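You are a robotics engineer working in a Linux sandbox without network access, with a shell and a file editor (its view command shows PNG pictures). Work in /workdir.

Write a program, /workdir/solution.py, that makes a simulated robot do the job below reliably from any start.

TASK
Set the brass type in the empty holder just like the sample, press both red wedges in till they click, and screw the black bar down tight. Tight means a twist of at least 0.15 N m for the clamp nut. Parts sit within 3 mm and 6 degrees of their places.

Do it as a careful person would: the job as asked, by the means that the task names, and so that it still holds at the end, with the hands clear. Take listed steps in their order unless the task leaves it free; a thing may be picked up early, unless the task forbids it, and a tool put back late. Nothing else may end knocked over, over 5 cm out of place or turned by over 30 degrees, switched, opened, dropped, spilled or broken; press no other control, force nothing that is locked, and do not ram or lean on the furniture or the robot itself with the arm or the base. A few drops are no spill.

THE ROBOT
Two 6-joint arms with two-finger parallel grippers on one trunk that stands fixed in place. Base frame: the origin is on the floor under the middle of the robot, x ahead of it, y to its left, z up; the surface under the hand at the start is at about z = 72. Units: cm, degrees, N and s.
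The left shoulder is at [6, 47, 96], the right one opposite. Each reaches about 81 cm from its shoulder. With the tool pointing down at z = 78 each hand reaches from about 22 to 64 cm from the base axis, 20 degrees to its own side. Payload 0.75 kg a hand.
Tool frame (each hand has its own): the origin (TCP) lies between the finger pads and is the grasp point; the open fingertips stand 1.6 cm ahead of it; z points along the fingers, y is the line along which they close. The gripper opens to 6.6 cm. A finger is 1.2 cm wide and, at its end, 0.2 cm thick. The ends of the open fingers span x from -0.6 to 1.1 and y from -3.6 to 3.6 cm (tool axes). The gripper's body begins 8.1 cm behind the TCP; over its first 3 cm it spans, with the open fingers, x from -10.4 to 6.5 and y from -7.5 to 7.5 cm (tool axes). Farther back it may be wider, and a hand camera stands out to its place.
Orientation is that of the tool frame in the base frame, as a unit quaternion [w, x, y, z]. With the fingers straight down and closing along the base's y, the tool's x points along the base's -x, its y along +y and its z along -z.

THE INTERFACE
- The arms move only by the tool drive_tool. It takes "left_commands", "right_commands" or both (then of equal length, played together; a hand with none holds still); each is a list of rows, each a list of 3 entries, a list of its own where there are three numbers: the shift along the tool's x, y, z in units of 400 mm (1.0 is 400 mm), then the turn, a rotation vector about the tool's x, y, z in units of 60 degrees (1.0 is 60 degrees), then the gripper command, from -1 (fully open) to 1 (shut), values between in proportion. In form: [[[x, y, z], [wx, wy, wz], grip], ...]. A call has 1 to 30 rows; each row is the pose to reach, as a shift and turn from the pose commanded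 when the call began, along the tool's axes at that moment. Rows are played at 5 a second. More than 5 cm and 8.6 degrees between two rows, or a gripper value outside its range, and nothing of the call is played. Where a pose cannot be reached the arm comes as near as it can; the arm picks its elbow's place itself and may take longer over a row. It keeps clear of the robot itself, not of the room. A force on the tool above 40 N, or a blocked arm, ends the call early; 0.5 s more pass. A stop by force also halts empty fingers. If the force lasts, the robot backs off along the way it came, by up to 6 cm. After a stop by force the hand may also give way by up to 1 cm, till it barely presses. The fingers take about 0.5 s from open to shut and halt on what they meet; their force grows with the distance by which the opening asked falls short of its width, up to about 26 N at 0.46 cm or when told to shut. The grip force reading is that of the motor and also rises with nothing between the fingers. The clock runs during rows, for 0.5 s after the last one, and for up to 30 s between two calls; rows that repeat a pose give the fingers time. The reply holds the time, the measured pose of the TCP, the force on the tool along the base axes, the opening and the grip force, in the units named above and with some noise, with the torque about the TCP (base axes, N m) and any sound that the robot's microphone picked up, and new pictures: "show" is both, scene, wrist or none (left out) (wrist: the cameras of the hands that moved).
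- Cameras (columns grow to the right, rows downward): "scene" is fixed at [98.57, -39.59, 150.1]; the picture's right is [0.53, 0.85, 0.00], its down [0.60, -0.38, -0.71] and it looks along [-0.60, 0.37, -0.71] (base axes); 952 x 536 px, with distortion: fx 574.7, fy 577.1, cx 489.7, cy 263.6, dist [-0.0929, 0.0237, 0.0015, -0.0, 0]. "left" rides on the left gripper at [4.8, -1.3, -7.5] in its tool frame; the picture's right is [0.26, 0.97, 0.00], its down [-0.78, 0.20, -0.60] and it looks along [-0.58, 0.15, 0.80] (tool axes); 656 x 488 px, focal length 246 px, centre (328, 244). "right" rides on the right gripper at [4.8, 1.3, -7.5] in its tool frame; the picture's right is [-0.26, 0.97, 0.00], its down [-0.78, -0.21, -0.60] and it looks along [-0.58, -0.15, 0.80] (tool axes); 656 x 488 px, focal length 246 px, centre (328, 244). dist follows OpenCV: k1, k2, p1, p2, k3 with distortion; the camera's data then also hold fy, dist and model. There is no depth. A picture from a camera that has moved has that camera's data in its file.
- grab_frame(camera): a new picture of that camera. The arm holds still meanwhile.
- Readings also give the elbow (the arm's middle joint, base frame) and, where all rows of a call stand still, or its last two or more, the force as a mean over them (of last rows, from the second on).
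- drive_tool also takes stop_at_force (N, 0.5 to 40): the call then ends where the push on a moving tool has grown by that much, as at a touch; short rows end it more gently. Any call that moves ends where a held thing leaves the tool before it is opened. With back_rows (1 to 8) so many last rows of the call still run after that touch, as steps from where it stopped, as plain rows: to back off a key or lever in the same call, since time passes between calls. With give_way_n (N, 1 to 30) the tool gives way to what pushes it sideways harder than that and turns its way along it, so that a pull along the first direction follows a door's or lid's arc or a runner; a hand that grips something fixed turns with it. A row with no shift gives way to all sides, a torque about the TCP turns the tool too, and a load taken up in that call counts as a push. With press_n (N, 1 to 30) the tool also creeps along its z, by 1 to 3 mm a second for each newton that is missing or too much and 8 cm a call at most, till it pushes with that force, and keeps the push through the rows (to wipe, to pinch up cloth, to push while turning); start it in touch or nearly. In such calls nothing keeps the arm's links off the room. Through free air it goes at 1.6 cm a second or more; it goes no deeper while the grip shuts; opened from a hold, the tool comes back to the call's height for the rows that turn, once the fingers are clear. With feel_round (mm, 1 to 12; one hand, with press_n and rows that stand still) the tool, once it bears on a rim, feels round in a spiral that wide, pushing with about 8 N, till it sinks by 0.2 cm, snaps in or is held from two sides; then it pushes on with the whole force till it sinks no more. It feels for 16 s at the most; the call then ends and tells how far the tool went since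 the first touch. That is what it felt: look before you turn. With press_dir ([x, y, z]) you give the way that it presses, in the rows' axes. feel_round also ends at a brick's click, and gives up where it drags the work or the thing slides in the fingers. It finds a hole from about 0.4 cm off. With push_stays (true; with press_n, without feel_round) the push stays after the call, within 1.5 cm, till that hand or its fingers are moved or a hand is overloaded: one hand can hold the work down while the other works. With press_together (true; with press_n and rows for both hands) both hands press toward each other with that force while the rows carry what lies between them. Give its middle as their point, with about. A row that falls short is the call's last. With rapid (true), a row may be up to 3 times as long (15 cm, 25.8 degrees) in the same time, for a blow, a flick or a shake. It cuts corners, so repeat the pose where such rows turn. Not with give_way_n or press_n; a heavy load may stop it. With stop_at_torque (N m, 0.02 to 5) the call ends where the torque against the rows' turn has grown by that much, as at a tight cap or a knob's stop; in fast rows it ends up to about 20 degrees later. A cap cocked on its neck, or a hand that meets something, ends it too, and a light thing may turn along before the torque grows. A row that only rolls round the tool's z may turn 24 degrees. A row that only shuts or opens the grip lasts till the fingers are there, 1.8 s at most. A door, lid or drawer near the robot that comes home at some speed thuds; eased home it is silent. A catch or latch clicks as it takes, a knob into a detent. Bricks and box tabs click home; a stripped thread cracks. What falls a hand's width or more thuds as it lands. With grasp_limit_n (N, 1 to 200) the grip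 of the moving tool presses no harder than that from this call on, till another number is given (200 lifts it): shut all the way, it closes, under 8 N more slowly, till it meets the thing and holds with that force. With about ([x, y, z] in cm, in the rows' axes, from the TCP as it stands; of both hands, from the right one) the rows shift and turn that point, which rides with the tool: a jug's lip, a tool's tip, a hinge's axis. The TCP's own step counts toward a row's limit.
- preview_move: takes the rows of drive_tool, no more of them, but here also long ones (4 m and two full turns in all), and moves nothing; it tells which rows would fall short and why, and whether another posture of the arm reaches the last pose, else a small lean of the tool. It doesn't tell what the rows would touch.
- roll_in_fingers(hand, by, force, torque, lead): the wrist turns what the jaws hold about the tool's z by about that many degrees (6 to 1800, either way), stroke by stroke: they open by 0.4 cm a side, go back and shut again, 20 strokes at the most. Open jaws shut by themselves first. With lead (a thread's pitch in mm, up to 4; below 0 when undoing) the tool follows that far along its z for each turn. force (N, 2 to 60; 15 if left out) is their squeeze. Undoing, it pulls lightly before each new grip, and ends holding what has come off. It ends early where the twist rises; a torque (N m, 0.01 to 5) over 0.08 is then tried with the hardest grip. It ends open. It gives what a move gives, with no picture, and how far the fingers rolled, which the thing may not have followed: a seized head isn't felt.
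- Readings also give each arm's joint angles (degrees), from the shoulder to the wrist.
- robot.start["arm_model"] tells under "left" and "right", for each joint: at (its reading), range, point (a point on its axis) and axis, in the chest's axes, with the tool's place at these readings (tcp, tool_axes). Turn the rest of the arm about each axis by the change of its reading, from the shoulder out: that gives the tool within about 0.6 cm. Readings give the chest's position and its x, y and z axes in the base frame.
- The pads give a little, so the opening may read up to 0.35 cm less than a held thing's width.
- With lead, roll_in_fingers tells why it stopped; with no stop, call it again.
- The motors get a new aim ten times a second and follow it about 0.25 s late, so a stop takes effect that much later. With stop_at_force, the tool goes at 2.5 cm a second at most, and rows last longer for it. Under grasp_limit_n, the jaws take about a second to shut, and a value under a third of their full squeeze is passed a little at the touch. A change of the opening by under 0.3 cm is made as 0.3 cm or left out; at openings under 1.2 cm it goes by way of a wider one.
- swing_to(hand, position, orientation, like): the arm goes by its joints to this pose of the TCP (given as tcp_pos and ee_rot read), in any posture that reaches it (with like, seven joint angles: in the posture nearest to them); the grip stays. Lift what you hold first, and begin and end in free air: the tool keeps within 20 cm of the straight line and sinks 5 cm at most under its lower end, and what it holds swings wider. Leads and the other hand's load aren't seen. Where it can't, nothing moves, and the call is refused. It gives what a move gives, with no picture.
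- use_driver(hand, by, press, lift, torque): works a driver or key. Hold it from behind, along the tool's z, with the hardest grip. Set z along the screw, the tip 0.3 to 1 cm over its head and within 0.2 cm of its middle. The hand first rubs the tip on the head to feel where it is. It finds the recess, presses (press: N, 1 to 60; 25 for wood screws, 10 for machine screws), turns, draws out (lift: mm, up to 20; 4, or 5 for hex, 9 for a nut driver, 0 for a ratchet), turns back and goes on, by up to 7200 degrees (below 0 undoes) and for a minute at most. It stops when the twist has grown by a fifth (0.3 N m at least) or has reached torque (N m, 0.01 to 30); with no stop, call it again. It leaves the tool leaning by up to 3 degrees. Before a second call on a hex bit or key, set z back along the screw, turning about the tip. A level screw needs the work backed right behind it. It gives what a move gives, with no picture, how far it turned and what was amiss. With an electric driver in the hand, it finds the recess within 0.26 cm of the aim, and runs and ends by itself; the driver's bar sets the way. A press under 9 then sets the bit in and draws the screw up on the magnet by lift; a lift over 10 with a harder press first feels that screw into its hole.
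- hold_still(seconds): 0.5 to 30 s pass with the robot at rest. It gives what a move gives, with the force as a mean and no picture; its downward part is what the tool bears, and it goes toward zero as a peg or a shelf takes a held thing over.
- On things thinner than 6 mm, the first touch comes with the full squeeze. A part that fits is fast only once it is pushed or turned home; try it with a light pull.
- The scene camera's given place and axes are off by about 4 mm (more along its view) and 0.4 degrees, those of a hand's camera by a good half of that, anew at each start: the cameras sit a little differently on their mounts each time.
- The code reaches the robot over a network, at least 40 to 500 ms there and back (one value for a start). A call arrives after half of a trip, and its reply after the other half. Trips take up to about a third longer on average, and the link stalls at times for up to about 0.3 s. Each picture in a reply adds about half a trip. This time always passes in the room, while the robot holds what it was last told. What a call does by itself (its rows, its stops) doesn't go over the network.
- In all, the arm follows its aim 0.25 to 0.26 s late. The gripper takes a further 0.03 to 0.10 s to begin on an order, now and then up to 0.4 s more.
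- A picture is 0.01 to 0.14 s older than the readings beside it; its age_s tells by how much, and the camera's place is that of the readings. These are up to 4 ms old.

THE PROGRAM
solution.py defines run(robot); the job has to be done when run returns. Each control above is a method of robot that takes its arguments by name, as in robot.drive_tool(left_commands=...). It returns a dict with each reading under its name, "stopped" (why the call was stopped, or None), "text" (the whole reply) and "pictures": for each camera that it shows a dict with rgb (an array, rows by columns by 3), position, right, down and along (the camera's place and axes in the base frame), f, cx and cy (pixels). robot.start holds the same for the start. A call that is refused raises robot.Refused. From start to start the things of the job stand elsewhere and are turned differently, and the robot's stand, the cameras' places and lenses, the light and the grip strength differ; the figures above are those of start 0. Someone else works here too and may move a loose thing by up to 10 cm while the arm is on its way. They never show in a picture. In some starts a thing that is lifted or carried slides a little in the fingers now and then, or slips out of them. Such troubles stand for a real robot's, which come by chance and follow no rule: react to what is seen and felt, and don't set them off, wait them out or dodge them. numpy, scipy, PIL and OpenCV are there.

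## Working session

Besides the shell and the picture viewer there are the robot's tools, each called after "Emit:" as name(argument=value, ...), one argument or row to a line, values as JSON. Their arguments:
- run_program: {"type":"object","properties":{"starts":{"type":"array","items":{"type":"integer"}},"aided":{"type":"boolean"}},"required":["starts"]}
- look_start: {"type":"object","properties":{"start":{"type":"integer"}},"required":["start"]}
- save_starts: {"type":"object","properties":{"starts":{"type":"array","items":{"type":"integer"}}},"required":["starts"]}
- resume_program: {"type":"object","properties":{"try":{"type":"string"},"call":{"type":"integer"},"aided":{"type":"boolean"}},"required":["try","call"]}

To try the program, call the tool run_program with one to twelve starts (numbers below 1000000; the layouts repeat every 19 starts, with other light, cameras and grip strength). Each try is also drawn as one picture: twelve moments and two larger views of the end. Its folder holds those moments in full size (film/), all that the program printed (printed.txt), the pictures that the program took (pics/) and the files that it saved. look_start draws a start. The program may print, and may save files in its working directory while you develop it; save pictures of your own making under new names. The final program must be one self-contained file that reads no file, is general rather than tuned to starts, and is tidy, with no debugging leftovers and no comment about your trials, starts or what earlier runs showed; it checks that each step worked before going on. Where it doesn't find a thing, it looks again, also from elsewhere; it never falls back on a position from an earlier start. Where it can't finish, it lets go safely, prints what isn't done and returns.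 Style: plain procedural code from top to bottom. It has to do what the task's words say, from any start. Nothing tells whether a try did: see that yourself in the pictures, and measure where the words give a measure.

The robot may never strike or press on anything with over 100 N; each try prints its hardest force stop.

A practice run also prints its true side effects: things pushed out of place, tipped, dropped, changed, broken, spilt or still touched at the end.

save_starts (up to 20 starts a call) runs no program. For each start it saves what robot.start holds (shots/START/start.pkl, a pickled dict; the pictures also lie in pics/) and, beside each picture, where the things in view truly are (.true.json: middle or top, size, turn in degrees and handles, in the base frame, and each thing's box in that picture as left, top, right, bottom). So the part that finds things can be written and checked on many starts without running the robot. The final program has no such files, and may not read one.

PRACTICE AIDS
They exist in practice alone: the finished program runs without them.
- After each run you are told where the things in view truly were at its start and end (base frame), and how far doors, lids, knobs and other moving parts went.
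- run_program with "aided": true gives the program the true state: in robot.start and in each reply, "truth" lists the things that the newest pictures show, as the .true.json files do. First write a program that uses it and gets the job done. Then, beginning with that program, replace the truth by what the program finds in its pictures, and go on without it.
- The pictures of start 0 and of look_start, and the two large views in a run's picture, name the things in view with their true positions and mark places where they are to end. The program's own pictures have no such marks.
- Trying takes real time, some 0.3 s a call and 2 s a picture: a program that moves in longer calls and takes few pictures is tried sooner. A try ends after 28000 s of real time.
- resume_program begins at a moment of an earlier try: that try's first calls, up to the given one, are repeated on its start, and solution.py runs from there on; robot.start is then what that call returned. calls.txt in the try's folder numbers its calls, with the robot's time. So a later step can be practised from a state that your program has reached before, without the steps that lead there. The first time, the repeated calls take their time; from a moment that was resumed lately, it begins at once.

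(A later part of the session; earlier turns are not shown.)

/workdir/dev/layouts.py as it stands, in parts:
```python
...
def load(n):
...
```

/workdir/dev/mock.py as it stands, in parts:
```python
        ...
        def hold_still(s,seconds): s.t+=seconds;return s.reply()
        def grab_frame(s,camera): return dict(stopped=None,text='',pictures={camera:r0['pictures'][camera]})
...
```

View /workdir/runs/076_start4003/film.png

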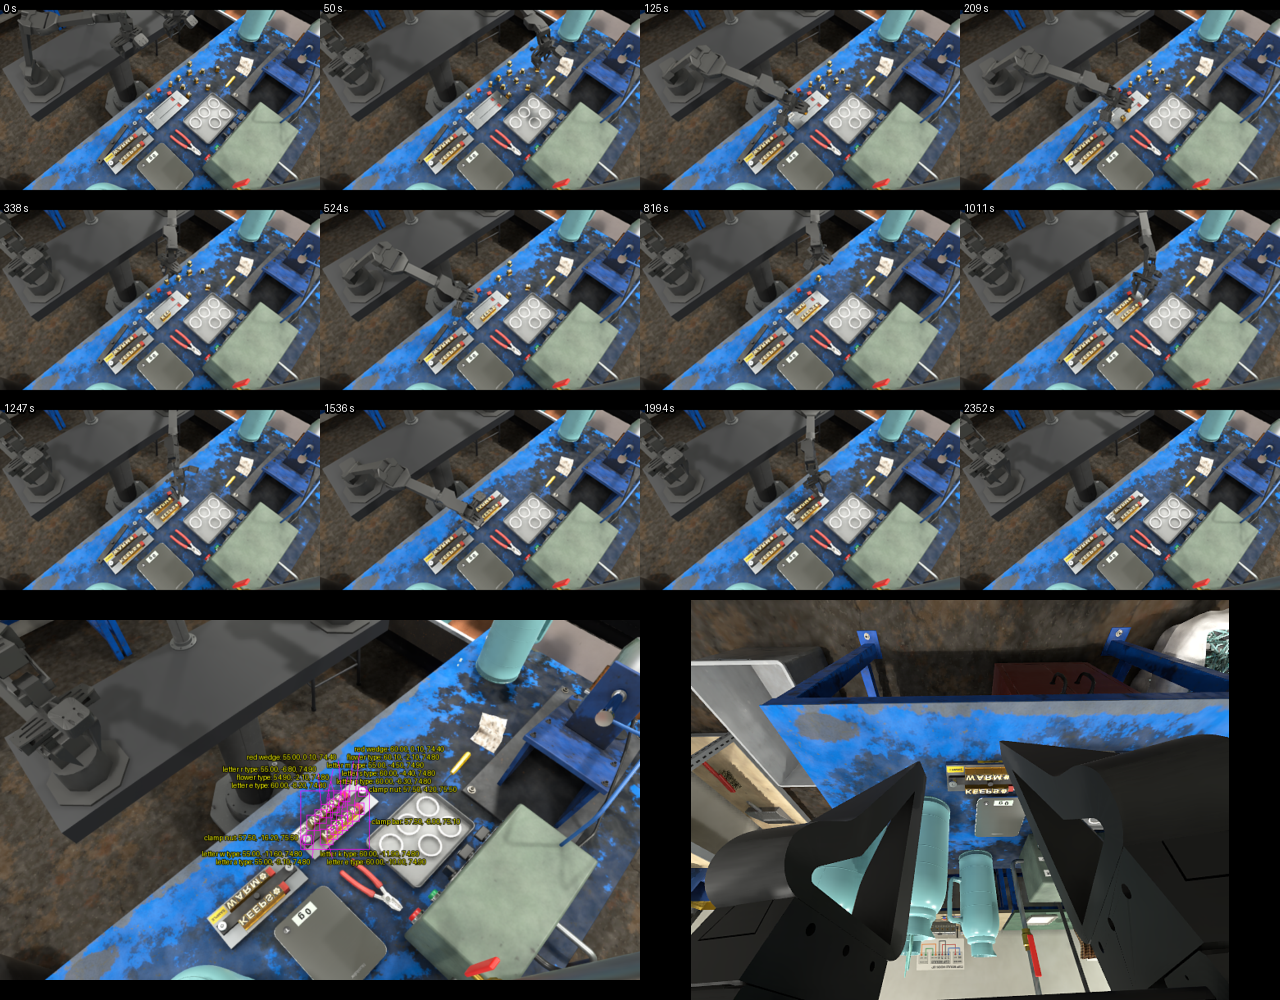

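Emit:
run_program(
  starts=[4012,4013,4014,4015,4016,4017,4018,4019,4020,4021,4022,4023],
)

```text
start 4012: the program ran to its end; ended at 2241 s after 977 calls; force stops 0; side effects: none; picture: runs/077_start4012/film.png
truly, at the start (base frame, cm): letter k type middle [47.2, -6.5, 73.6], turned -32.0 degrees; letter e type middle [45.5, -1.2, 73.6], turned 123.0 degrees; letter e type middle [46.1, 28.8, 73.6], turned -161.0 degrees; letter p type middle [41.9, 22.2, 73.6], turned -179.0 degrees; letter s type middle [50.7, 24.7, 73.6], turned 175.0 degrees; flower type middle [58.2, 16.1, 73.6], turned -18.0 degrees; letter w type middle [57.1, 32.5, 73.6], turned 178.0 degrees; letter a type middle [63.9, 17.3, 73.6], turned -30.0 degrees; letter r type middle [58.9, 21.6, 73.6], turned -71.0 degrees; letter m type middle [48.9, 33.8, 73.6], turned 38.0 degrees; flower type middle [47.4, 6.4, 73.6], turned -66.0 degrees; clamp bar middle [49.6, -33.4, 73.2], turned -87.0 degrees; red wedge middle [57.9, 10.7, 72.8], turned 41.0 degrees; clamp nut middle [45.6, -14.2, 72.7], turned 94.0 degrees; red wedge middle [45.3, 11.1, 72.8], turned -165.0 degrees; clamp nut middle [44.8, -30.8, 72.7], turned -20.0 degrees
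truly, at the end (base frame, cm): letter k type middle [60.0, -11.9, 74.8], turned -90.0 degrees; letter e type middle [60.0, -10.0, 74.9], turned -90.0 degrees; letter e type middle [60.0, -8.2, 74.8], turned -90.0 degrees; letter p type middle [60.0, -6.3, 74.8], turned -90.0 degrees; letter s type middle [60.1, -4.4, 74.9], turned -90.0 degrees; flower type middle [60.1, -2.1, 74.8], turned -90.0 degrees; letter w type middle [55.0, -11.6, 74.8], turned -90.0 degrees; letter a type middle [55.0, -9.1, 74.8], turned -90.0 degrees; letter r type middle [55.0, -6.9, 74.9], turned -90.0 degrees; letter m type middle [55.0, -4.5, 74.9], turned -90.0 degrees; flower type middle [54.9, -2.1, 74.8], turned 90.0 degrees; clamp bar middle [57.5, -6.0, 75.1], turned -90.0 degrees; red wedge middle [55.0, 0.1, 74.4], turned 90.0 degrees; clamp nut middle [57.5, 4.2, 75.5], turned 104.0 degrees; red wedge middle [60.0, 0.1, 74.4], turned 90.0 degrees; clamp nut middle [57.5, -16.2, 75.5], turned -170.0 degrees

start 4013: the program ran to its end; ended at 1799 s after 830 calls; force stops 0; side effects: none; picture: runs/077_start4013/film.png
truly, at the start (base frame, cm): letter k type middle [36.8, 14.3, 73.6], turned 9.0 degrees; letter e type middle [42.3, 21.0, 73.6], turned 78.0 degrees; letter e type middle [34.0, 45.4, 73.6], turned 37.0 degrees; letter p type middle [46.9, 40.9, 73.6], turned -25.0 degrees; letter s type middle [40.0, 2.9, 73.6], turned -171.0 degrees; flower type middle [35.4, 22.5, 73.6], turned -86.0 degrees; letter w type middle [51.4, 30.8, 73.6], turned -77.0 degrees; letter a type middle [39.5, 28.2, 73.6], turned 111.0 degrees; letter r type middle [39.8, -2.2, 73.6], turned 24.0 degrees; letter m type middle [41.4, 38.8, 73.6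], turned 108.0 degrees; flower type middle [40.9, 8.5, 73.6], turned -30.0 degrees; clamp bar middle [43.5, -31.0, 73.2], turned -91.0 degrees; red wedge middle [32.3, -14.4, 72.8], turned 104.0 degrees; clamp nut middle [54.4, 0.0, 72.7], turned 132.0 degrees; red wedge middle [33.3, 4.5, 72.8], turned 160.0 degrees; clamp nut middle [33.0, -4.7, 72.7], turned 75.0 degrees
truly, at the end (base frame, cm): letter k type middle [50.0, -1.9, 74.9], turned -90.0 degrees; letter e type middle [50.1, 0.0, 74.9], turned -90.0 degrees; letter e type middle [50.1, 1.8, 74.9], turned -90.0 degrees; letter p type middle [50.1, 3.7, 74.9], turned -90.0 degrees; letter s type middle [50.1, 5.6, 74.9], turned -90.0 degrees; flower type middle [50.0, 7.9, 74.8], turned 90.0 degrees; letter w type middle [44.9, -1.6, 74.8], turned -90.0 degrees; letter a type middle [45.0, 0.9, 74.8], turned -90.0 degrees; letter r type middle [45.0, 3.2, 74.8], turned -90.0 degrees; letter m type middle [44.9, 5.5, 74.9], turned -90.0 degrees; flower type middle [45.0, 7.9, 74.9], turned -90.0 degrees; clamp bar middle [47.5, 4.0, 75.1], turned -90.0 degrees; red wedge middle [45.0, 10.1, 74.4], turned 91.0 degrees; clamp nut middle [47.5, 14.2, 75.5], turned 6.0 degrees; red wedge middle [50.0, 10.1, 74.4], turned 91.0 degrees; clamp nut middle [47.5, -6.2, 75.5], turned -37.0 degrees

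start 4014: the program ran to its end; ended at 1506 s after 695 calls; force stops 0; side effects: none; picture: runs/077_start4014/film.png
truly, at the start (base frame, cm): letter k type middle [56.4, 31.6, 73.6], turned 176.0 degrees; letter e type middle [54.6, 45.0, 73.6], turned 53.0 degrees; letter e type middle [39.7, 42.4, 73.6], turned -5.0 degrees; letter p type middle [44.5, 8.2, 73.6], turned -13.0 degrees; letter s type middle [48.5, -9.6, 73.6], turned -10.0 degrees; flower type middle [47.1, 37.6, 73.6], turned 58.0 degrees; letter w type middle [44.1, 32.1, 73.6], turned 37.0 degrees; letter a type middle [42.1, 23.8, 73.6], turned 164.0 degrees; letter r type middle [52.4, 39.5, 73.6], turned 130.0 degrees; letter m type middle [57.4, 21.1, 73.6], turned 159.0 degrees; flower type middle [49.4, 27.0, 73.6], turned 73.0 degrees; clamp bar middle [42.8, -22.6, 73.2], turned -86.0 degrees; red wedge middle [38.0, -5.9, 72.8], turned -143.0 degrees; clamp nut middle [48.8, -15.2, 72.7], turned 91.0 degrees; red wedge middle [42.7, -1.7, 72.8], turned 148.0 degrees; clamp nut middle [48.0, -30.2, 72.7], turned 43.0 degrees
truly, at the end (base frame, cm): letter k type middle [55.1, -1.9, 74.8], turned -90.0 degrees; letter e type middle [55.0, 0.0, 74.8], turned -90.0 degrees; letter e type middle [55.1, 1.8, 74.8], turned -90.0 degrees; letter p type middle [55.0, 3.7, 74.8], turned -90.0 degrees; letter s type middle [55.0, 5.6, 74.8], turned -90.0 degrees; flower type middle [50.0, 7.9, 74.9], turned 90.0 degrees; letter w type middle [50.0, -1.6, 74.8], turned -90.0 degrees; letter a type middle [50.0, 0.9, 74.8], turned -90.0 degrees; letter r type middle [50.0, 3.1, 74.8], turned -90.0 degrees; letter m type middle [50.0, 5.5, 74.8], turned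 -90.0 degrees; flower type middle [55.0, 7.9, 74.8], turned -90.0 degrees; clamp bar middle [52.5, 3.9, 75.1], turned -90.0 degrees; red wedge middle [55.0, 10.1, 74.4], turned 90.0 degrees; clamp nut middle [52.5, 14.2, 75.5], turned -125.0 degrees; red wedge middle [50.0, 10.1, 74.4], turned 91.0 degrees; clamp nut middle [52.5, -6.2, 75.5], turned 161.0 degrees

start 4015: the program ran to its end; ended at 1205 s after 573 calls; force stops 0; side effects: none; picture: runs/077_start4015/film.png
truly, at the start (base frame, cm): letter k type middle [43.7, 17.5, 73.6], turned 1.0 degrees; letter e type middle [53.4, 20.6, 73.6], turned 123.0 degrees; letter e type middle [33.4, 40.1, 73.6], turned -4.0 degrees; letter p type middle [55.1, 43.2, 73.6], turned -161.0 degrees; letter s type middle [32.6, 17.2, 73.6], turned -97.0 degrees; flower type middle [45.7, 27.3, 73.6], turned 174.0 degrees; letter w type middle [36.2, 27.6, 73.6], turned -47.0 degrees; letter a type middle [42.1, 22.2, 73.6], turned -163.0 degrees; letter r type middle [52.0, 27.9, 73.6], turned 50.0 degrees; letter m type middle [45.8, 41.5, 73.6], turned -166.0 degrees; flower type middle [47.9, 36.1, 73.6], turned 159.0 degrees; clamp bar middle [34.9, -2.2, 73.2], turned -94.0 degrees; red wedge middle [32.9, 34.1, 72.8], turned 120.0 degrees; clamp nut middle [54.0, -6.1, 72.7], turned -12.0 degrees; red wedge middle [54.2, 14.1, 72.8], turned -115.0 degrees; clamp nut middle [41.6, -11.3, 72.7], turned 58.0 degrees
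truly, at the end (base frame, cm): letter k type middle [50.0, -1.9, 74.8], turned -90.0 degrees; letter e type middle [50.0, 0.1, 74.9], turned -90.0 degrees; letter e type middle [50.0, 1.9, 74.8], turned -90.0 degrees; letter p type middle [50.1, 3.7, 74.9], turned -90.0 degrees; letter s type middle [50.1, 5.7, 74.8], turned -90.0 degrees; flower type middle [50.1, 7.9, 74.9], turned -90.0 degrees; letter w type middle [44.9, -1.6, 74.8], turned -90.0 degrees; letter a type middle [45.0, 0.9, 74.8], turned -90.0 degrees; letter r type middle [45.0, 3.2, 74.8], turned -90.0 degrees; letter m type middle [45.0, 5.5, 74.8], turned -90.0 degrees; flower type middle [45.0, 7.9, 74.8], turned -90.0 degrees; clamp bar middle [47.5, 4.0, 75.1], turned -90.0 degrees; red wedge middle [50.0, 10.1, 74.4], turned 90.0 degrees; clamp nut middle [47.5, 14.2, 75.5], turned 118.0 degrees; red wedge middle [45.0, 10.1, 74.4], turned 90.0 degrees; clamp nut middle [47.5, -6.2, 75.5], turned -113.0 degrees

start 4016: the program ran to its end; ended at 1325 s after 616 calls; force stops 0; side effects: none; picture: runs/077_start4016/film.png
truly, at the start (base frame, cm): letter k type middle [35.6, 4.9, 73.6], turned -68.0 degrees; letter e type middle [49.9, 1.1, 73.6], turned 0.0 degrees; letter e type middle [32.9, 32.4, 73.6], turned 131.0 degrees; letter p type middle [49.5, -4.2, 73.6], turned 61.0 degrees; letter s type middle [39.4, 30.4, 73.6], turned 23.0 degrees; flower type middle [36.3, 18.5, 73.6], turned 80.0 degrees; letter w type middle [41.1, 40.9, 73.6], turned 149.0 degrees; letter a type middle [47.5, 25.2, 73.6], turned 75.0 degrees; letter r type middle [36.3, -4.2, 73.6], turned -12.0 degrees; letter m type middle [41.8, 35.4, 73.6], turned -80.0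 degrees; flower type middle [39.5, 13.5, 73.6], turned 18.0 degrees; clamp bar middle [32.7, -19.9, 73.2], turned -69.0 degrees; red wedge middle [41.2, 19.4, 72.8], turned 48.0 degrees; clamp nut middle [31.7, 12.3, 72.7], turned -110.0 degrees; red wedge middle [49.1, -12.4, 72.8], turned 159.0 degrees; clamp nut middle [27.9, 6.2, 72.7], turned -162.0 degrees
truly, at the end (base frame, cm): letter k type middle [45.0, -6.9, 74.8], turned -90.0 degrees; letter e type middle [45.0, -3.2, 74.8], turned -90.0 degrees; letter e type middle [45.0, -4.9, 74.8], turned -90.0 degrees; letter p type middle [45.0, -1.3, 74.9], turned -90.0 degrees; letter s type middle [45.0, 0.6, 74.8], turned -90.0 degrees; flower type middle [45.0, 2.9, 74.8], turned 90.0 degrees; letter w type middle [39.9, -6.6, 74.8], turned -90.0 degrees; letter a type middle [39.9, -4.1, 74.9], turned -90.0 degrees; letter r type middle [40.0, -1.8, 74.8], turned -90.0 degrees; letter m type middle [40.0, 0.5, 74.8], turned -90.0 degrees; flower type middle [40.0, 2.9, 74.8], turned 90.0 degrees; clamp bar middle [42.6, -1.0, 75.1], turned -90.0 degrees; red wedge middle [45.0, 5.1, 74.4], turned 90.0 degrees; clamp nut middle [42.5, -11.2, 75.5], turned -145.0 degrees; red wedge middle [40.0, 5.1, 74.4], turned 90.0 degrees; clamp nut middle [42.5, 9.2, 75.5], turned -127.0 degrees

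start 4017: the program ran to its end; ended at 847 s after 308 calls; force stops 0; side effects: ty wedge0 is still touched; picture: runs/077_start4017/film.png
truly, at the start (base frame, cm): letter k type middle [34.9, -8.1, 73.6], turned 114.0 degrees; letter e type middle [42.8, 34.2, 73.6], turned -112.0 degrees; letter e type middle [37.7, 20.6, 73.6], turned -117.0 degrees; letter p type middle [48.8, 12.3, 73.6], turned -133.0 degrees; letter s type middle [34.6, -17.6, 73.6], turned 145.0 degrees; flower type middle [42.9, 15.4, 73.6], turned 63.0 degrees; letter w type middle [41.6, 27.7, 73.6], turned 1.0 degrees; letter a type middle [33.2, 27.7, 73.6], turned 97.0 degrees; letter r type middle [46.5, -16.1, 73.6], turned -95.0 degrees; letter m type middle [32.7, 10.8, 73.6], turned -161.0 degrees; flower type middle [49.0, 27.4, 73.6], turned -91.0 degrees; clamp bar middle [37.0, -38.4, 73.2], turned 83.0 degrees; red wedge middle [28.7, 16.8, 72.8], turned -95.0 degrees; clamp nut middle [29.1, 0.4, 72.7], turned -80.0 degrees; red wedge middle [35.4, -23.9, 72.8], turned 9.0 degrees; clamp nut middle [29.7, -9.6, 72.7], turned -108.0 degrees
truly, at the end (base frame, cm): letter k type middle [45.1, -6.9, 74.8], turned -90.0 degrees; letter e type middle [45.0, -5.0, 74.9], turned -90.0 degrees; letter e type middle [45.0, -3.2, 74.9], turned -90.0 degrees; letter p type middle [45.0, -1.3, 74.9], turned -90.0 degrees; letter s type middle [45.1, 0.6, 74.9], turned -90.0 degrees; flower type middle [40.0, 3.0, 74.9], turned 90.0 degrees; letter w type middle [40.0, -6.6, 74.9], turned -90.0 degrees; letter a type middle [40.0, -4.1, 74.9], turned -90.0 degrees; letter r type middle [40.0, -1.8, 74.8], turned -90.0 degrees; letter m type middle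 [39.9, 0.5, 74.8], turned -90.0 degrees; flower type middle [45.0, 2.9, 74.9], turned 90.0 degrees; clamp bar middle [37.0, -38.4, 73.2], turned 83.0 degrees; clamp nut middle [29.1, 0.4, 72.7], turned -80.0 degrees; red wedge middle [35.4, -23.9, 72.8], turned 9.0 degrees; clamp nut middle [29.7, -9.6, 72.7], turned -108.0 degrees; sprue middle [61.0, -49.0, 110.2], turned -110.0 degrees
Not done: pressing a wedge in (not to be found: wedge), and what follows it: pressing a wedge in, laying the bar on, screwing a nut down, screwing a nut down

start 4018: the program ran to its end; ended at 1731 s after 829 calls; force stops 0; side effects: none; picture: runs/077_start4018/film.png
truly, at the start (base frame, cm): letter k type middle [53.9, 27.8, 73.6], turned 17.0 degrees; letter e type middle [58.9, 27.9, 73.6], turned 177.0 degrees; letter e type middle [46.2, 6.8, 73.6], turned -73.0 degrees; letter p type middle [50.3, 34.9, 73.6], turned -93.0 degrees; letter s type middle [48.1, 27.8, 73.6], turned -148.0 degrees; flower type middle [61.0, 33.1, 73.6], turned 101.0 degrees; letter w type middle [56.0, 9.8, 73.6], turned -31.0 degrees; letter a type middle [60.6, 22.7, 73.6], turned 87.0 degrees; letter r type middle [50.0, -8.7, 73.6], turned -177.0 degrees; letter m type middle [50.8, 2.6, 73.6], turned -172.0 degrees; flower type middle [64.1, 27.2, 73.6], turned -83.0 degrees; clamp bar middle [50.4, -34.8, 73.2], turned -84.0 degrees; red wedge middle [47.2, 17.6, 72.8], turned 161.0 degrees; clamp nut middle [45.2, 2.2, 72.7], turned -143.0 degrees; red wedge middle [55.3, 21.8, 72.8], turned -32.0 degrees; clamp nut middle [55.6, -19.6, 72.7], turned -153.0 degrees
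truly, at the end (base frame, cm): letter k type middle [60.0, -11.9, 74.8], turned -90.0 degrees; letter e type middle [60.0, -8.2, 74.9], turned -90.0 degrees; letter e type middle [60.0, -10.0, 74.9], turned -90.0 degrees; letter p type middle [60.0, -6.3, 74.8], turned -90.0 degrees; letter s type middle [60.1, -4.4, 74.8], turned -90.0 degrees; flower type middle [54.9, -2.1, 74.9], turned 90.0 degrees; letter w type middle [54.9, -11.6, 74.8], turned -90.0 degrees; letter a type middle [55.0, -9.1, 74.8], turned -90.0 degrees; letter r type middle [55.0, -6.9, 74.8], turned -90.0 degrees; letter m type middle [55.0, -4.5, 74.9], turned -89.0 degrees; flower type middle [60.1, -2.1, 74.8], turned -90.0 degrees; clamp bar middle [57.6, -6.0, 75.1], turned -90.0 degrees; red wedge middle [60.0, 0.1, 74.4], turned 91.0 degrees; clamp nut middle [57.5, 4.2, 75.5], turned -132.0 degrees; red wedge middle [55.0, 0.1, 74.4], turned 90.0 degrees; clamp nut middle [57.5, -16.2, 75.5], turned 171.0 degrees

start 4019: the program ran to its end; ended at 1299 s after 648 calls; force stops 0; side effects: none; picture: runs/077_start4019/film.png
truly, at the start (base frame, cm): letter k type middle [54.4, 11.9, 73.6], turned -77.0 degrees; letter e type middle [47.0, 39.8, 73.6], turned -94.0 degrees; letter e type middle [35.6, 29.8, 73.6], turned 178.0 degrees; letter p type middle [35.0, 3.3, 73.6], turned -87.0 degrees; letter s type middle [38.7, -7.7, 73.6], turned -138.0 degrees; flower type middle [39.7, 11.4, 73.6], turned 101.0 degrees; letter w type middle [54.3, -10.4, 73.6], turned 83.0 degrees; letter a type middle [46.1, 27.1, 73.6], turned 71.0 degrees; letter r type middle [39.9, 3.2, 73.6], turned 35.0 degrees; letter m type middle [34.5, 43.3, 73.6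], turned 39.0 degrees; flower type middle [38.2, 20.4, 73.6], turned 103.0 degrees; clamp bar middle [38.3, -22.5, 73.2], turned -114.0 degrees; red wedge middle [52.8, 24.5, 72.8], turned -34.0 degrees; clamp nut middle [32.3, -6.6, 72.7], turned -118.0 degrees; red wedge middle [40.5, 30.9, 72.8], turned 137.0 degrees; clamp nut middle [32.8, 23.7, 72.7], turned 38.0 degrees
truly, at the end (base frame, cm): letter k type middle [50.0, -1.9, 74.8], turned -90.0 degrees; letter e type middle [50.0, 1.8, 74.9], turned -90.0 degrees; letter e type middle [50.1, 0.0, 74.9], turned -90.0 degrees; letter p type middle [50.0, 3.7, 74.8], turned -90.0 degrees; letter s type middle [50.0, 5.6, 74.8], turned -90.0 degrees; flower type middle [50.0, 7.9, 74.8], turned 90.0 degrees; letter w type middle [45.0, -1.6, 74.9], turned -90.0 degrees; letter a type middle [45.0, 0.9, 74.9], turned -90.0 degrees; letter r type middle [44.9, 3.2, 74.9], turned -90.0 degrees; letter m type middle [44.9, 5.5, 74.9], turned -90.0 degrees; flower type middle [44.9, 7.9, 74.8], turned 90.0 degrees; clamp bar middle [47.5, 4.0, 75.1], turned -90.0 degrees; red wedge middle [45.0, 10.1, 74.4], turned 90.0 degrees; clamp nut middle [47.5, -6.2, 75.5], turned 137.0 degrees; red wedge middle [50.0, 10.1, 74.4], turned 90.0 degrees; clamp nut middle [47.5, 14.2, 75.5], turned 79.0 degrees

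start 4020: the program ran to its end; ended at 1412 s after 624 calls; force stops 0; side effects: none; picture: runs/077_start4020/film.png
truly, at the start (base frame, cm): letter k type middle [29.6, 6.9, 73.6], turned -87.0 degrees; letter e type middle [36.2, -0.4, 73.6], turned -160.0 degrees; letter e type middle [41.3, 12.0, 73.6], turned 90.0 degrees; letter p type middle [40.4, 27.3, 73.6], turned 177.0 degrees; letter s type middle [47.4, 23.7, 73.6], turned 41.0 degrees; flower type middle [35.6, 28.9, 73.6], turned 149.0 degrees; letter w type middle [30.8, 0.9, 73.6], turned 166.0 degrees; letter a type middle [35.1, 16.3, 73.6], turned -80.0 degrees; letter r type middle [38.8, 22.1, 73.6], turned -21.0 degrees; letter m type middle [48.9, -1.3, 73.6], turned 88.0 degrees; flower type middle [35.1, 6.4, 73.6], turned 45.0 degrees; clamp bar middle [34.8, -33.1, 73.2], turned -83.0 degrees; red wedge middle [29.1, 23.2, 72.8], turned -43.0 degrees; clamp nut middle [33.7, 11.7, 72.7], turned 35.0 degrees; red wedge middle [44.9, -15.0, 72.8], turned -133.0 degrees; clamp nut middle [36.1, -13.3, 72.7], turned -23.0 degrees
truly, at the end (base frame, cm): letter k type middle [45.0, -6.9, 74.8], turned -90.0 degrees; letter e type middle [45.0, -4.9, 74.8], turned -90.0 degrees; letter e type middle [45.0, -3.1, 74.8], turned -90.0 degrees; letter p type middle [45.0, -1.3, 74.8], turned -90.0 degrees; letter s type middle [45.0, 0.7, 74.8], turned -90.0 degrees; flower type middle [45.1, 2.9, 74.8], turned -90.0 degrees; letter w type middle [40.0, -6.6, 74.8], turned -90.0 degrees; letter a type middle [40.0, -4.1, 74.8], turned -90.0 degrees; letter r type middle [39.9, -1.8, 74.8], turned -90.0 degrees; letter m type middle [39.9, 0.5, 74.9],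 turned -90.0 degrees; flower type middle [39.9, 2.9, 74.9], turned -90.0 degrees; clamp bar middle [42.6, -1.0, 75.1], turned -90.0 degrees; red wedge middle [40.0, 5.1, 74.4], turned 89.0 degrees; clamp nut middle [42.5, 9.2, 75.5], turned 63.0 degrees; red wedge middle [45.0, 5.1, 74.4], turned 90.0 degrees; clamp nut middle [42.5, -11.2, 75.5], turned -116.0 degrees

start 4021: the program ran to its end; ended at 1417 s after 676 calls; force stops 0; side effects: none; picture: runs/077_start4021/film.png
truly, at the start (base frame, cm): letter k type middle [39.0, 40.5, 73.6], turned -88.0 degrees; letter e type middle [42.0, 28.1, 73.6], turned -113.0 degrees; letter e type middle [47.4, 32.2, 73.6], turned -58.0 degrees; letter p type middle [38.4, 1.1, 73.6], turned -92.0 degrees; letter s type middle [53.1, 23.6, 73.6], turned 174.0 degrees; flower type middle [59.0, 8.1, 73.6], turned 89.0 degrees; letter w type middle [55.3, 15.2, 73.6], turned -16.0 degrees; letter a type middle [59.8, 37.5, 73.6], turned -120.0 degrees; letter r type middle [43.4, 20.1, 73.6], turned 97.0 degrees; letter m type middle [50.7, 37.3, 73.6], turned 42.0 degrees; flower type middle [47.0, 25.5, 73.6], turned 49.0 degrees; clamp bar middle [43.4, -15.1, 73.2], turned -74.0 degrees; red wedge middle [43.0, -0.1, 72.8], turned 34.0 degrees; clamp nut middle [59.0, -3.8, 72.7], turned -82.0 degrees; red wedge middle [41.6, 33.3, 72.8], turned 120.0 degrees; clamp nut middle [36.2, -9.3, 72.7], turned -3.0 degrees
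truly, at the end (base frame, cm): letter k type middle [55.0, -6.9, 74.8], turned -90.0 degrees; letter e type middle [55.1, -4.9, 74.9], turned -90.0 degrees; letter e type middle [55.0, -3.1, 74.9], turned -90.0 degrees; letter p type middle [55.0, -1.3, 74.8], turned -90.0 degrees; letter s type middle [55.1, 0.7, 74.8], turned -90.0 degrees; flower type middle [50.0, 2.9, 74.8], turned 90.0 degrees; letter w type middle [49.9, -6.6, 74.8], turned -90.0 degrees; letter a type middle [49.9, -4.1, 74.9], turned -90.0 degrees; letter r type middle [50.0, -1.8, 74.9], turned -90.0 degrees; letter m type middle [50.0, 0.5, 74.9], turned -90.0 degrees; flower type middle [55.0, 2.9, 74.8], turned 90.0 degrees; clamp bar middle [52.6, -1.0, 75.1], turned -90.0 degrees; red wedge middle [50.0, 5.1, 74.4], turned 89.0 degrees; clamp nut middle [52.5, 9.2, 75.5], turned 6.0 degrees; red wedge middle [55.0, 5.1, 74.4], turned 90.0 degrees; clamp nut middle [52.5, -11.2, 75.5], turned 158.0 degrees

start 4022: the program ran to its end; ended at 2079 s after 958 calls; force stops 0; side effects: none; picture: runs/077_start4022/film.png
truly, at the start (base frame, cm): letter k type middle [59.2, 35.2, 73.6], turned -138.0 degrees; letter e type middle [53.5, 10.2, 73.6], turned 115.0 degrees; letter e type middle [55.9, 19.2, 73.6], turned 72.0 degrees; letter p type middle [47.1, 6.5, 73.6], turned 31.0 degrees; letter s type middle [53.9, 27.1, 73.6], turned 127.0 degrees; flower type middle [47.3, 13.0, 73.6], turned 105.0 degrees; letter w type middle [49.1, 20.7, 73.6], turned 74.0 degrees; letter a type middle [59.6, 8.5, 73.6], turned 174.0 degrees; letter r type middle [44.6, 25.8, 73.6], turned -83.0 degrees; letter m type middle [63.6, 20.4, 73.6], turned 38.0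 degrees; flower type middle [44.3, -8.1, 73.6], turned 169.0 degrees; clamp bar middle [51.6, -38.4, 73.2], turned -76.0 degrees; red wedge middle [45.1, -0.9, 72.8], turned 162.0 degrees; clamp nut middle [48.1, -17.3, 72.7], turned 101.0 degrees; red wedge middle [51.0, 1.8, 72.8], turned 72.0 degrees; clamp nut middle [51.3, -23.8, 72.7], turned -134.0 degrees
truly, at the end (base frame, cm): letter k type middle [60.0, -11.9, 74.8], turned -90.0 degrees; letter e type middle [60.0, -10.0, 74.9], turned -90.0 degrees; letter e type middle [60.0, -8.2, 74.9], turned -90.0 degrees; letter p type middle [60.0, -6.3, 74.8], turned -90.0 degrees; letter s type middle [60.1, -4.4, 74.8], turned -90.0 degrees; flower type middle [60.1, -2.1, 74.8], turned 90.0 degrees; letter w type middle [54.9, -11.6, 74.8], turned -90.0 degrees; letter a type middle [55.0, -9.1, 74.9], turned -90.0 degrees; letter r type middle [55.0, -6.9, 74.9], turned -90.0 degrees; letter m type middle [54.9, -4.6, 74.9], turned -90.0 degrees; flower type middle [55.0, -2.1, 74.8], turned -90.0 degrees; clamp bar middle [57.5, -6.1, 75.1], turned -90.0 degrees; red wedge middle [60.0, 0.1, 74.4], turned 90.0 degrees; clamp nut middle [57.5, 4.2, 75.5], turned 172.0 degrees; red wedge middle [55.0, 0.1, 74.4], turned 91.0 degrees; clamp nut middle [57.5, -16.2, 75.5], turned 72.0 degrees

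start 4023: the program ran to its end; ended at 1888 s after 908 calls; force stops 0; side effects: none; picture: runs/077_start4023/film.png
truly, at the start (base frame, cm): letter k type middle [45.7, 27.9, 73.6], turned 86.0 degrees; letter e type middle [51.0, -9.4, 73.6], turned -147.0 degrees; letter e type middle [43.3, 1.6, 73.6], turned -151.0 degrees; letter p type middle [45.1, 39.8, 73.6], turned -83.0 degrees; letter s type middle [57.8, 13.6, 73.6], turned -16.0 degrees; flower type middle [53.5, 40.7, 73.6], turned 21.0 degrees; letter w type middle [49.2, 12.4, 73.6], turned 176.0 degrees; letter a type middle [64.4, 33.8, 73.6], turned 109.0 degrees; letter r type middle [53.2, 31.4, 73.6], turned -69.0 degrees; letter m type middle [60.1, 28.7, 73.6], turned -92.0 degrees; flower type middle [51.6, 17.8, 73.6], turned -144.0 degrees; clamp bar middle [46.0, -27.5, 73.2], turned -102.0 degrees; red wedge middle [63.2, 15.5, 72.8], turned -123.0 degrees; clamp nut middle [45.8, 18.7, 72.7], turned 22.0 degrees; red wedge middle [48.8, 7.7, 72.8], turned 86.0 degrees; clamp nut middle [53.3, -26.2, 72.7], turned 144.0 degrees
truly, at the end (base frame, cm): letter k type middle [60.0, -6.9, 74.8], turned -90.0 degrees; letter e type middle [60.1, -3.2, 74.8], turned -90.0 degrees; letter e type middle [60.0, -5.0, 74.8], turned -90.0 degrees; letter p type middle [60.1, -1.3, 74.9], turned -90.0 degrees; letter s type middle [60.1, 0.6, 74.9], turned -90.0 degrees; flower type middle [60.1, 2.9, 74.8], turned -90.0 degrees; letter w type middle [55.0, -6.6, 74.9], turned -90.0 degrees; letter a type middle [55.0, -4.1, 74.9], turned -90.0 degrees; letter r type middle [54.9, -1.8, 74.9], turned -90.0 degrees; letter m type middle [54.9, 0.5, 74.9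], turned -90.0 degrees; flower type middle [54.9, 2.9, 74.9], turned 90.0 degrees; clamp bar middle [57.5, -1.0, 75.1], turned -90.0 degrees; red wedge middle [55.0, 5.1, 74.4], turned 90.0 degrees; clamp nut middle [57.5, 9.2, 75.5], turned -117.0 degrees; red wedge middle [60.0, 5.1, 74.4], turned 91.0 degrees; clamp nut middle [57.5, -11.2, 75.5], turned 126.0 degrees
```

```bash
cd /workdir; ls runs/077_start4017/pics | grep -v json | tail -42 | tr '\n' ' '; grep -n swing runs/077_start4017/calls.txt; awk '$1>=236 && $1<=262 {printf "%s:%s ",$1,$2}' runs/077_start4017/calls.txt
```

```text
245_right.png 247_right.png 249_right.png 251_right.png 253_right.png 257_left.png 268_left.png 271_left.png 273_left.png 275_left.png 277_left.png 280_left.png 282_left.png 284_left.png 286_left.png 290_right.png 292_right.png 294_right.png 296_right.png 300_left.png 302_left.png 304_left.png 307_left.png 309_left.png 311_left.png 313_left.png 316_right.png 319_right.png 322_left.png 324_left.png 327_left.png 330_right.png 332_right.png 335_left.png 337_left.png 340_left.png 342_left.png 344_left.png 346_left.png 350_right.png 352_right.png 355_left.png 1:1 0.9 s swing_to
2:2 2.1 s swing_to
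221:221 525.5 s swing_to
222:222 526.6 s swing_to
236:563.7 237:580.3 238:581.4 239:585.9 240:587.0 241:591.4 242:592.4 243:597.8 244:600.7 245:601.8 246:606.1 247:607.2 248:611.2 249:612.3 250:617.5 251:618.6 252:624.9 253:628.8 254:629.8 255:634.7 256:635.8 257:652.7 258:653.8 259:661.9 260:662.9 261:667.4 262:668.5 
```

View /workdir/runs/077_start4017/film.png

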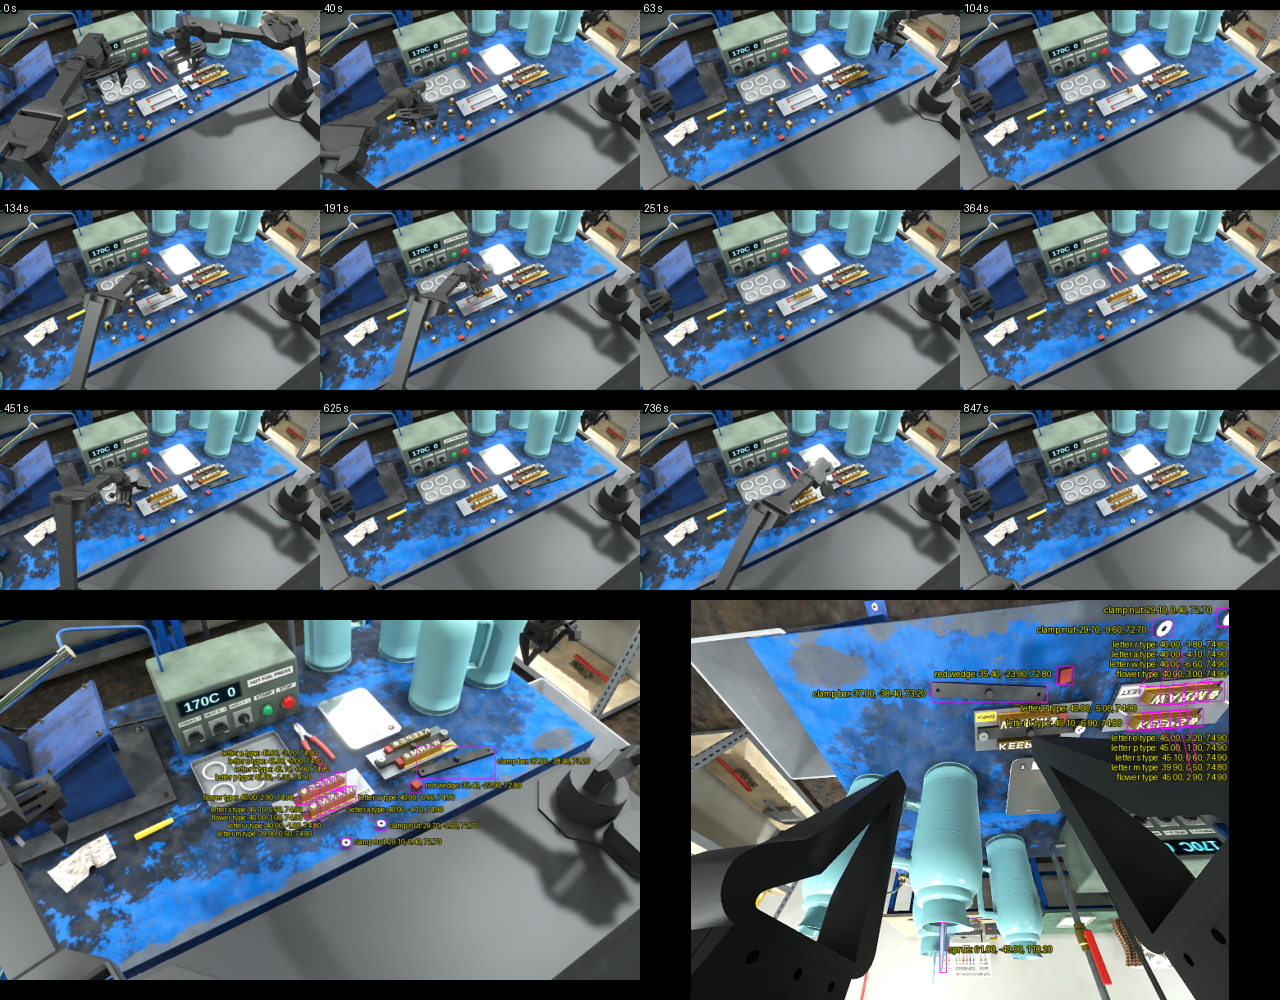

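```bash
cd /workdir && awk '$1>=205 && $1<=236 {printf "%s:%s:%s ",$1,$2,substr($4,1,5)}' runs/077_start4017/calls.txt; python - <<'E'
import cv2,numpy as np,json
d='runs/077_start4017/pics/'
ims=[]
for n in ('257_left','268_left','271_left','273_left','277_left','282_left'):
    im=cv2.imread(d+n+'.png'); im=cv2.resize(im,None,fx=.75,fy=.75,interpolation=cv2.INTER_AREA); cv2.putText(im,n,(5,20),0,.6,(0,255,255),2); ims.append(im)
    j=json.load(open(d+n+'.json')); print(n,{k:j[k] for k in j if k in('position','clock','time')})
cv2.imwrite('v/m.png',np.vstack([np.hstack(ims[:3]),np.hstack(ims[3:])]))
E
ls runs/077_start4017/film
```

```text
205:482.7:drive 206:483.8:drive 207:487.2:drive 208:488.3:drive 209:491.4:drive 210:492.4:drive 211:497.8:drive 212:498.9:drive 213:506.9:drive 214:511.9:drive 215:513.1:drive 216:515.4:drive 217:516.9:drive 218:518.8:drive 219:521.0:drive 220:524.4:drive 221:525.5:swing 222:526.6:swing 223:528.1:drive 224:529.7:drive 225:533.1:drive 226:534.3:drive 227:540.1:drive 228:541.1:drive 229:545.4:drive 230:546.5:drive 231:551.2:drive 232:552.3:drive 233:556.9:drive 234:558.0:drive 235:562.7:drive 236:563.7:drive 257_left {'position': [27.34, 26.56, 81.6]}
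268_left {'position': [28.84, 13.53, 94.29]}
271_left {'position': [34.2, 11.86, 94.74]}
273_left {'position': [37.86, 17.9, 95.85]}
277_left {'position': [34.97, 4.35, 88.68]}
282_left {'position': [31.74, 0.45, 95.93]}
00_0s.png
01_40s.png
02_63s.png
03_104s.png
04_134s.png
05_191s.png
06_251s.png
07_364s.png
08_451s.png
09_625s.png
10_736s.png
11_847s.png
```

View /workdir/v/m.png

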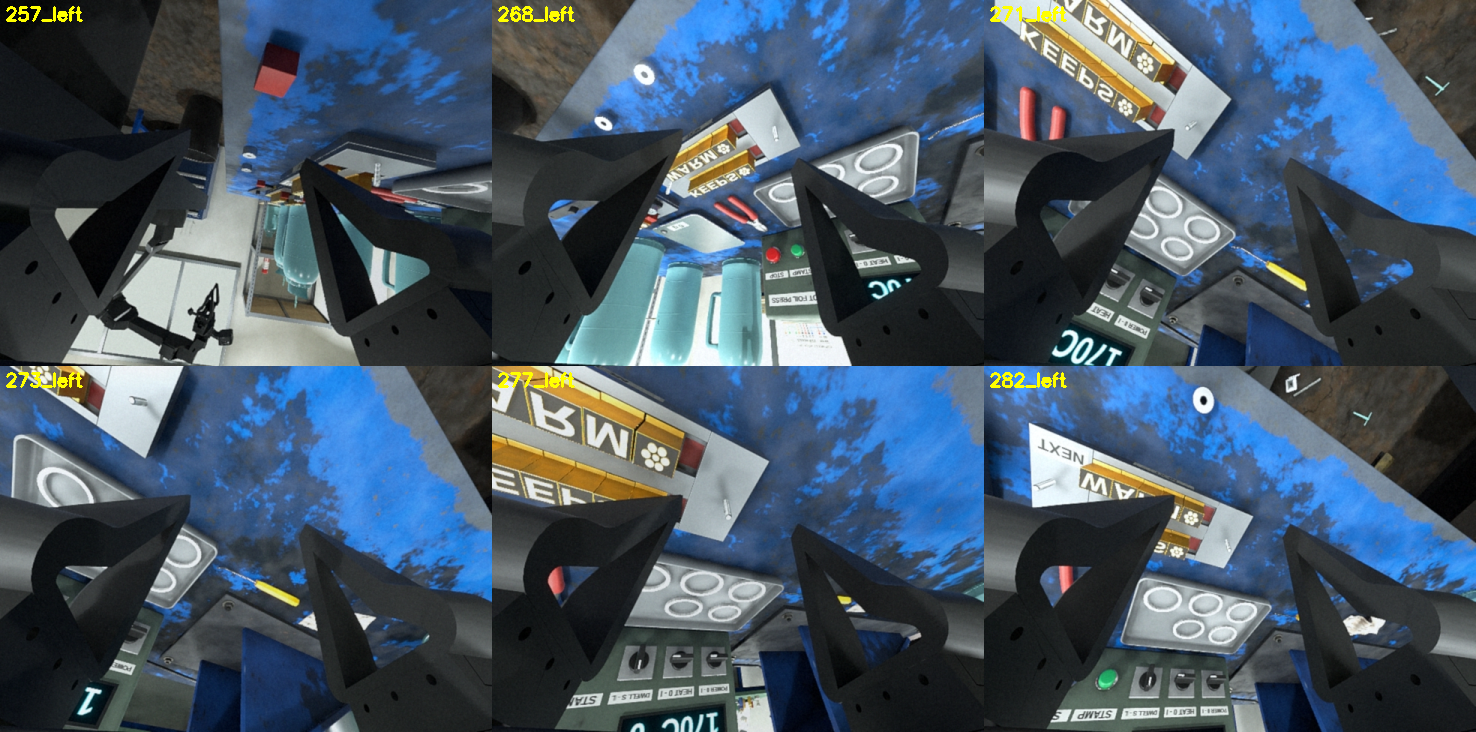

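```bash
cd /workdir && cmp solution.py dev/final_2220.py && cat > solution.py <<'E'
def run(robot):
    s = robot.start
    print(s["clock"], s["stopped"], s["left_tcp_pos"], s["left_ee_rot"], s["left_width"], s["left_joint angles"], s.get("heard"))
    print(s["text"][:500])
    for _ in range(2):
        r = robot.grab_frame(camera="scene")
        print([(t["name"], t["centre"]) for t in r.get("truth", []) if "wedge" in t["name"]])
        r = robot.hold_still(seconds=1.)
        print(r.get("heard"))
    robot.grab_frame(camera="left")
E
```

```text
(no output)
```

Emit:
resume_program(
  try="077_start4017",
  call=220,
  aided=true,
)

```text
start 4017: the program ran to its end; ended at 530 s after 5 calls; force stops 0; side effects: ty wedge0 is still touched; picture: runs/078_start4017/film.png
truly, at the start (base frame, cm): letter k type middle [34.9, -8.1, 73.6], turned 114.0 degrees; letter e type middle [42.8, 34.2, 73.6], turned -112.0 degrees; letter e type middle [37.7, 20.6, 73.6], turned -117.0 degrees; letter p type middle [48.8, 12.3, 73.6], turned -133.0 degrees; letter s type middle [34.6, -17.6, 73.6], turned 145.0 degrees; flower type middle [42.9, 15.4, 73.6], turned 63.0 degrees; letter w type middle [41.6, 27.7, 73.6], turned 1.0 degrees; letter a type middle [33.2, 27.7, 73.6], turned 97.0 degrees; letter r type middle [46.5, -16.1, 73.6], turned -95.0 degrees; letter m type middle [32.7, 10.8, 73.6], turned -161.0 degrees; flower type middle [49.0, 27.4, 73.6], turned -91.0 degrees; clamp bar middle [37.0, -38.4, 73.2], turned 83.0 degrees; red wedge middle [28.7, 16.8, 72.8], turned -95.0 degrees; clamp nut middle [29.1, 0.4, 72.7], turned -80.0 degrees; red wedge middle [35.4, -23.9, 72.8], turned 9.0 degrees; clamp nut middle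 [29.7, -9.6, 72.7], turned -108.0 degrees
truly, at the end (base frame, cm): letter k type middle [45.1, -6.9, 74.8], turned -90.0 degrees; letter e type middle [45.0, -5.0, 74.9], turned -90.0 degrees; letter e type middle [45.0, -3.2, 74.9], turned -90.0 degrees; letter p type middle [45.0, -1.3, 74.9], turned -90.0 degrees; letter s type middle [45.1, 0.6, 74.9], turned -90.0 degrees; flower type middle [40.0, 3.0, 74.9], turned 90.0 degrees; letter w type middle [40.0, -6.6, 74.9], turned -90.0 degrees; letter a type middle [40.0, -4.1, 74.9], turned -90.0 degrees; letter r type middle [40.0, -1.8, 74.8], turned -90.0 degrees; letter m type middle [39.9, 0.5, 74.8], turned -90.0 degrees; flower type middle [45.0, 2.9, 74.9], turned 90.0 degrees; clamp bar middle [37.0, -38.4, 73.2], turned 83.0 degrees; clamp nut middle [29.1, 0.4, 72.7], turned -80.0 degrees; red wedge middle [35.4, -23.9, 72.8], turned 9.0 degrees; clamp nut middle [29.7, -9.6, 72.7], turned -108.0 degrees; gasket ring middle [57.2, 12.0, 72.7]
524.4 stopped in row 12 (left hand): the held thing left the tool; the commanded pose is now the measured one [36.3, 12.48, 82.15] [0.014, 0.089, 0.912, -0.4] 0.0 [32.5, 27.6, 0.0, 115.9, 79.6, 40.9, -44.7] thud, thud
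clock: 524.4
left_tcp_pos: [36.3, 12.48, 82.15]
left_ee_rot: [0.014, 0.089, 0.912, -0.4]
left_ft_force: [-1.5, 0.9, 1.1]
left_wrist_torque: [-0.03, 0.02, 0.01]
left_width: 0.0
left_grasp_force: 23.7
left_joint angles: [32.5, 27.6, 0.0, 115.9, 79.6, 40.9, -44.7]
left_elbow: [22.19, 36.69, 119.81]
right_tcp_pos: [28.47, -43.09, 110.4]
right_ee_rot: [0.088, -0.086, 0.992, 0.009]
right_ft_force: [0.7, 0.2, 0.3]
right_wrist_torque: [-0.02, -0.02, -0.02]
right_width: 6.6
right_grasp_force: 0.1
right_j
[('red wedge', [9.6, -5.2, 14.8]), ('red wedge', [35.4, -23.9, 72.8])]
None
[('red wedge', [9.6, -5.2, 14.8]), ('red wedge', [35.4, -23.9, 72.8])]
None
```

```bash
cd /workdir && cp dev/final_2220.py solution.py; d=$(ls -d runs/078*); cat $d/printed.txt | cut -c1-400; ls $d/pics | tail
```

```text
524.4 stopped in row 12 (left hand): the held thing left the tool; the commanded pose is now the measured one [36.3, 12.48, 82.15] [0.014, 0.089, 0.912, -0.4] 0.0 [32.5, 27.6, 0.0, 115.9, 79.6, 40.9, -44.7] thud, thud
clock: 524.4
left_tcp_pos: [36.3, 12.48, 82.15]
left_ee_rot: [0.014, 0.089, 0.912, -0.4]
left_ft_force: [-1.5, 0.9, 1.1]
left_wrist_torque: [-0.03, 0.02, 0.01]
left_width: 0.0
left_grasp_force: 23.7
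left_joint angles: [32.5, 27.6, 0.0, 115.9, 79.6, 40.9, -44.7]
left_elbow: [22.19, 36.69, 119.81]
right_tcp_pos: [28.47, -43.09, 110.4]
right_ee_rot: [0.088, -0.086, 0.992, 0.009]
right_ft_force: [0.7, 0.2, 0.3]
right_wrist_torque: [-0.02, -0.02, -0.02]
right_width: 6.6
right_grasp_force: 0.1
right_j
[('red wedge', [9.6, -5.2, 14.8]), ('red wedge', [35.4, -23.9, 72.8])]
None
[('red wedge', [9.6, -5.2, 14.8]), ('red wedge', [35.4, -23.9, 72.8])]
None
264_scene.json
264_scene.png
266_scene.json
266_scene.png
268_left.json
268_left.png
```

```bash
cd /workdir && cmp solution.py runs/077_start4023/solution.py && cmp solution.py runs/076_start4000/solution.py && echo "solution.py is the tested file"; for d in runs/076_* runs/077_*; do echo "$(basename $d | cut -c10-) $(wc -c < $d/printed.txt)B end $(tail -1 $d/calls.txt | cut -d' ' -f2): $(awk '$4=="swing_to" && $1>2 {if ($1!=p+1) printf "%d ", $2; p=$1}' $d/calls.txt)"; done
```

```text
solution.py is the tested file
4000 0B end 1397.8: 
4001 0B end 1349.1: 624 
4002 0B end 1441.7: 
4003 0B end 2351.4: 
4004 0B end 1569.3: 
4005 0B end 1493.2: 449 
4006 0B end 1817.4: 
4007 0B end 1375.5: 
4008 0B end 1800.4: 
4009 0B end 1659.0: 
4010 0B end 1581.1: 267 540 
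4011 0B end 1530.2: 85 157 
4012 0B end 2241.3: 441 1228 
4013 0B end 1798.5: 
4014 0B end 1505.9: 
4015 0B end 1204.9: 
4016 0B end 1324.5: 
4017 158B end 846.5: 525 
4018 0B end 1731.2: 
4019 0B end 1298.8: 
4020 0B end 1411.5: 517 
4021 0B end 1417.0: 
4022 0B end 2078.8: 
4023 0B end 1887.5: 105 162 
```

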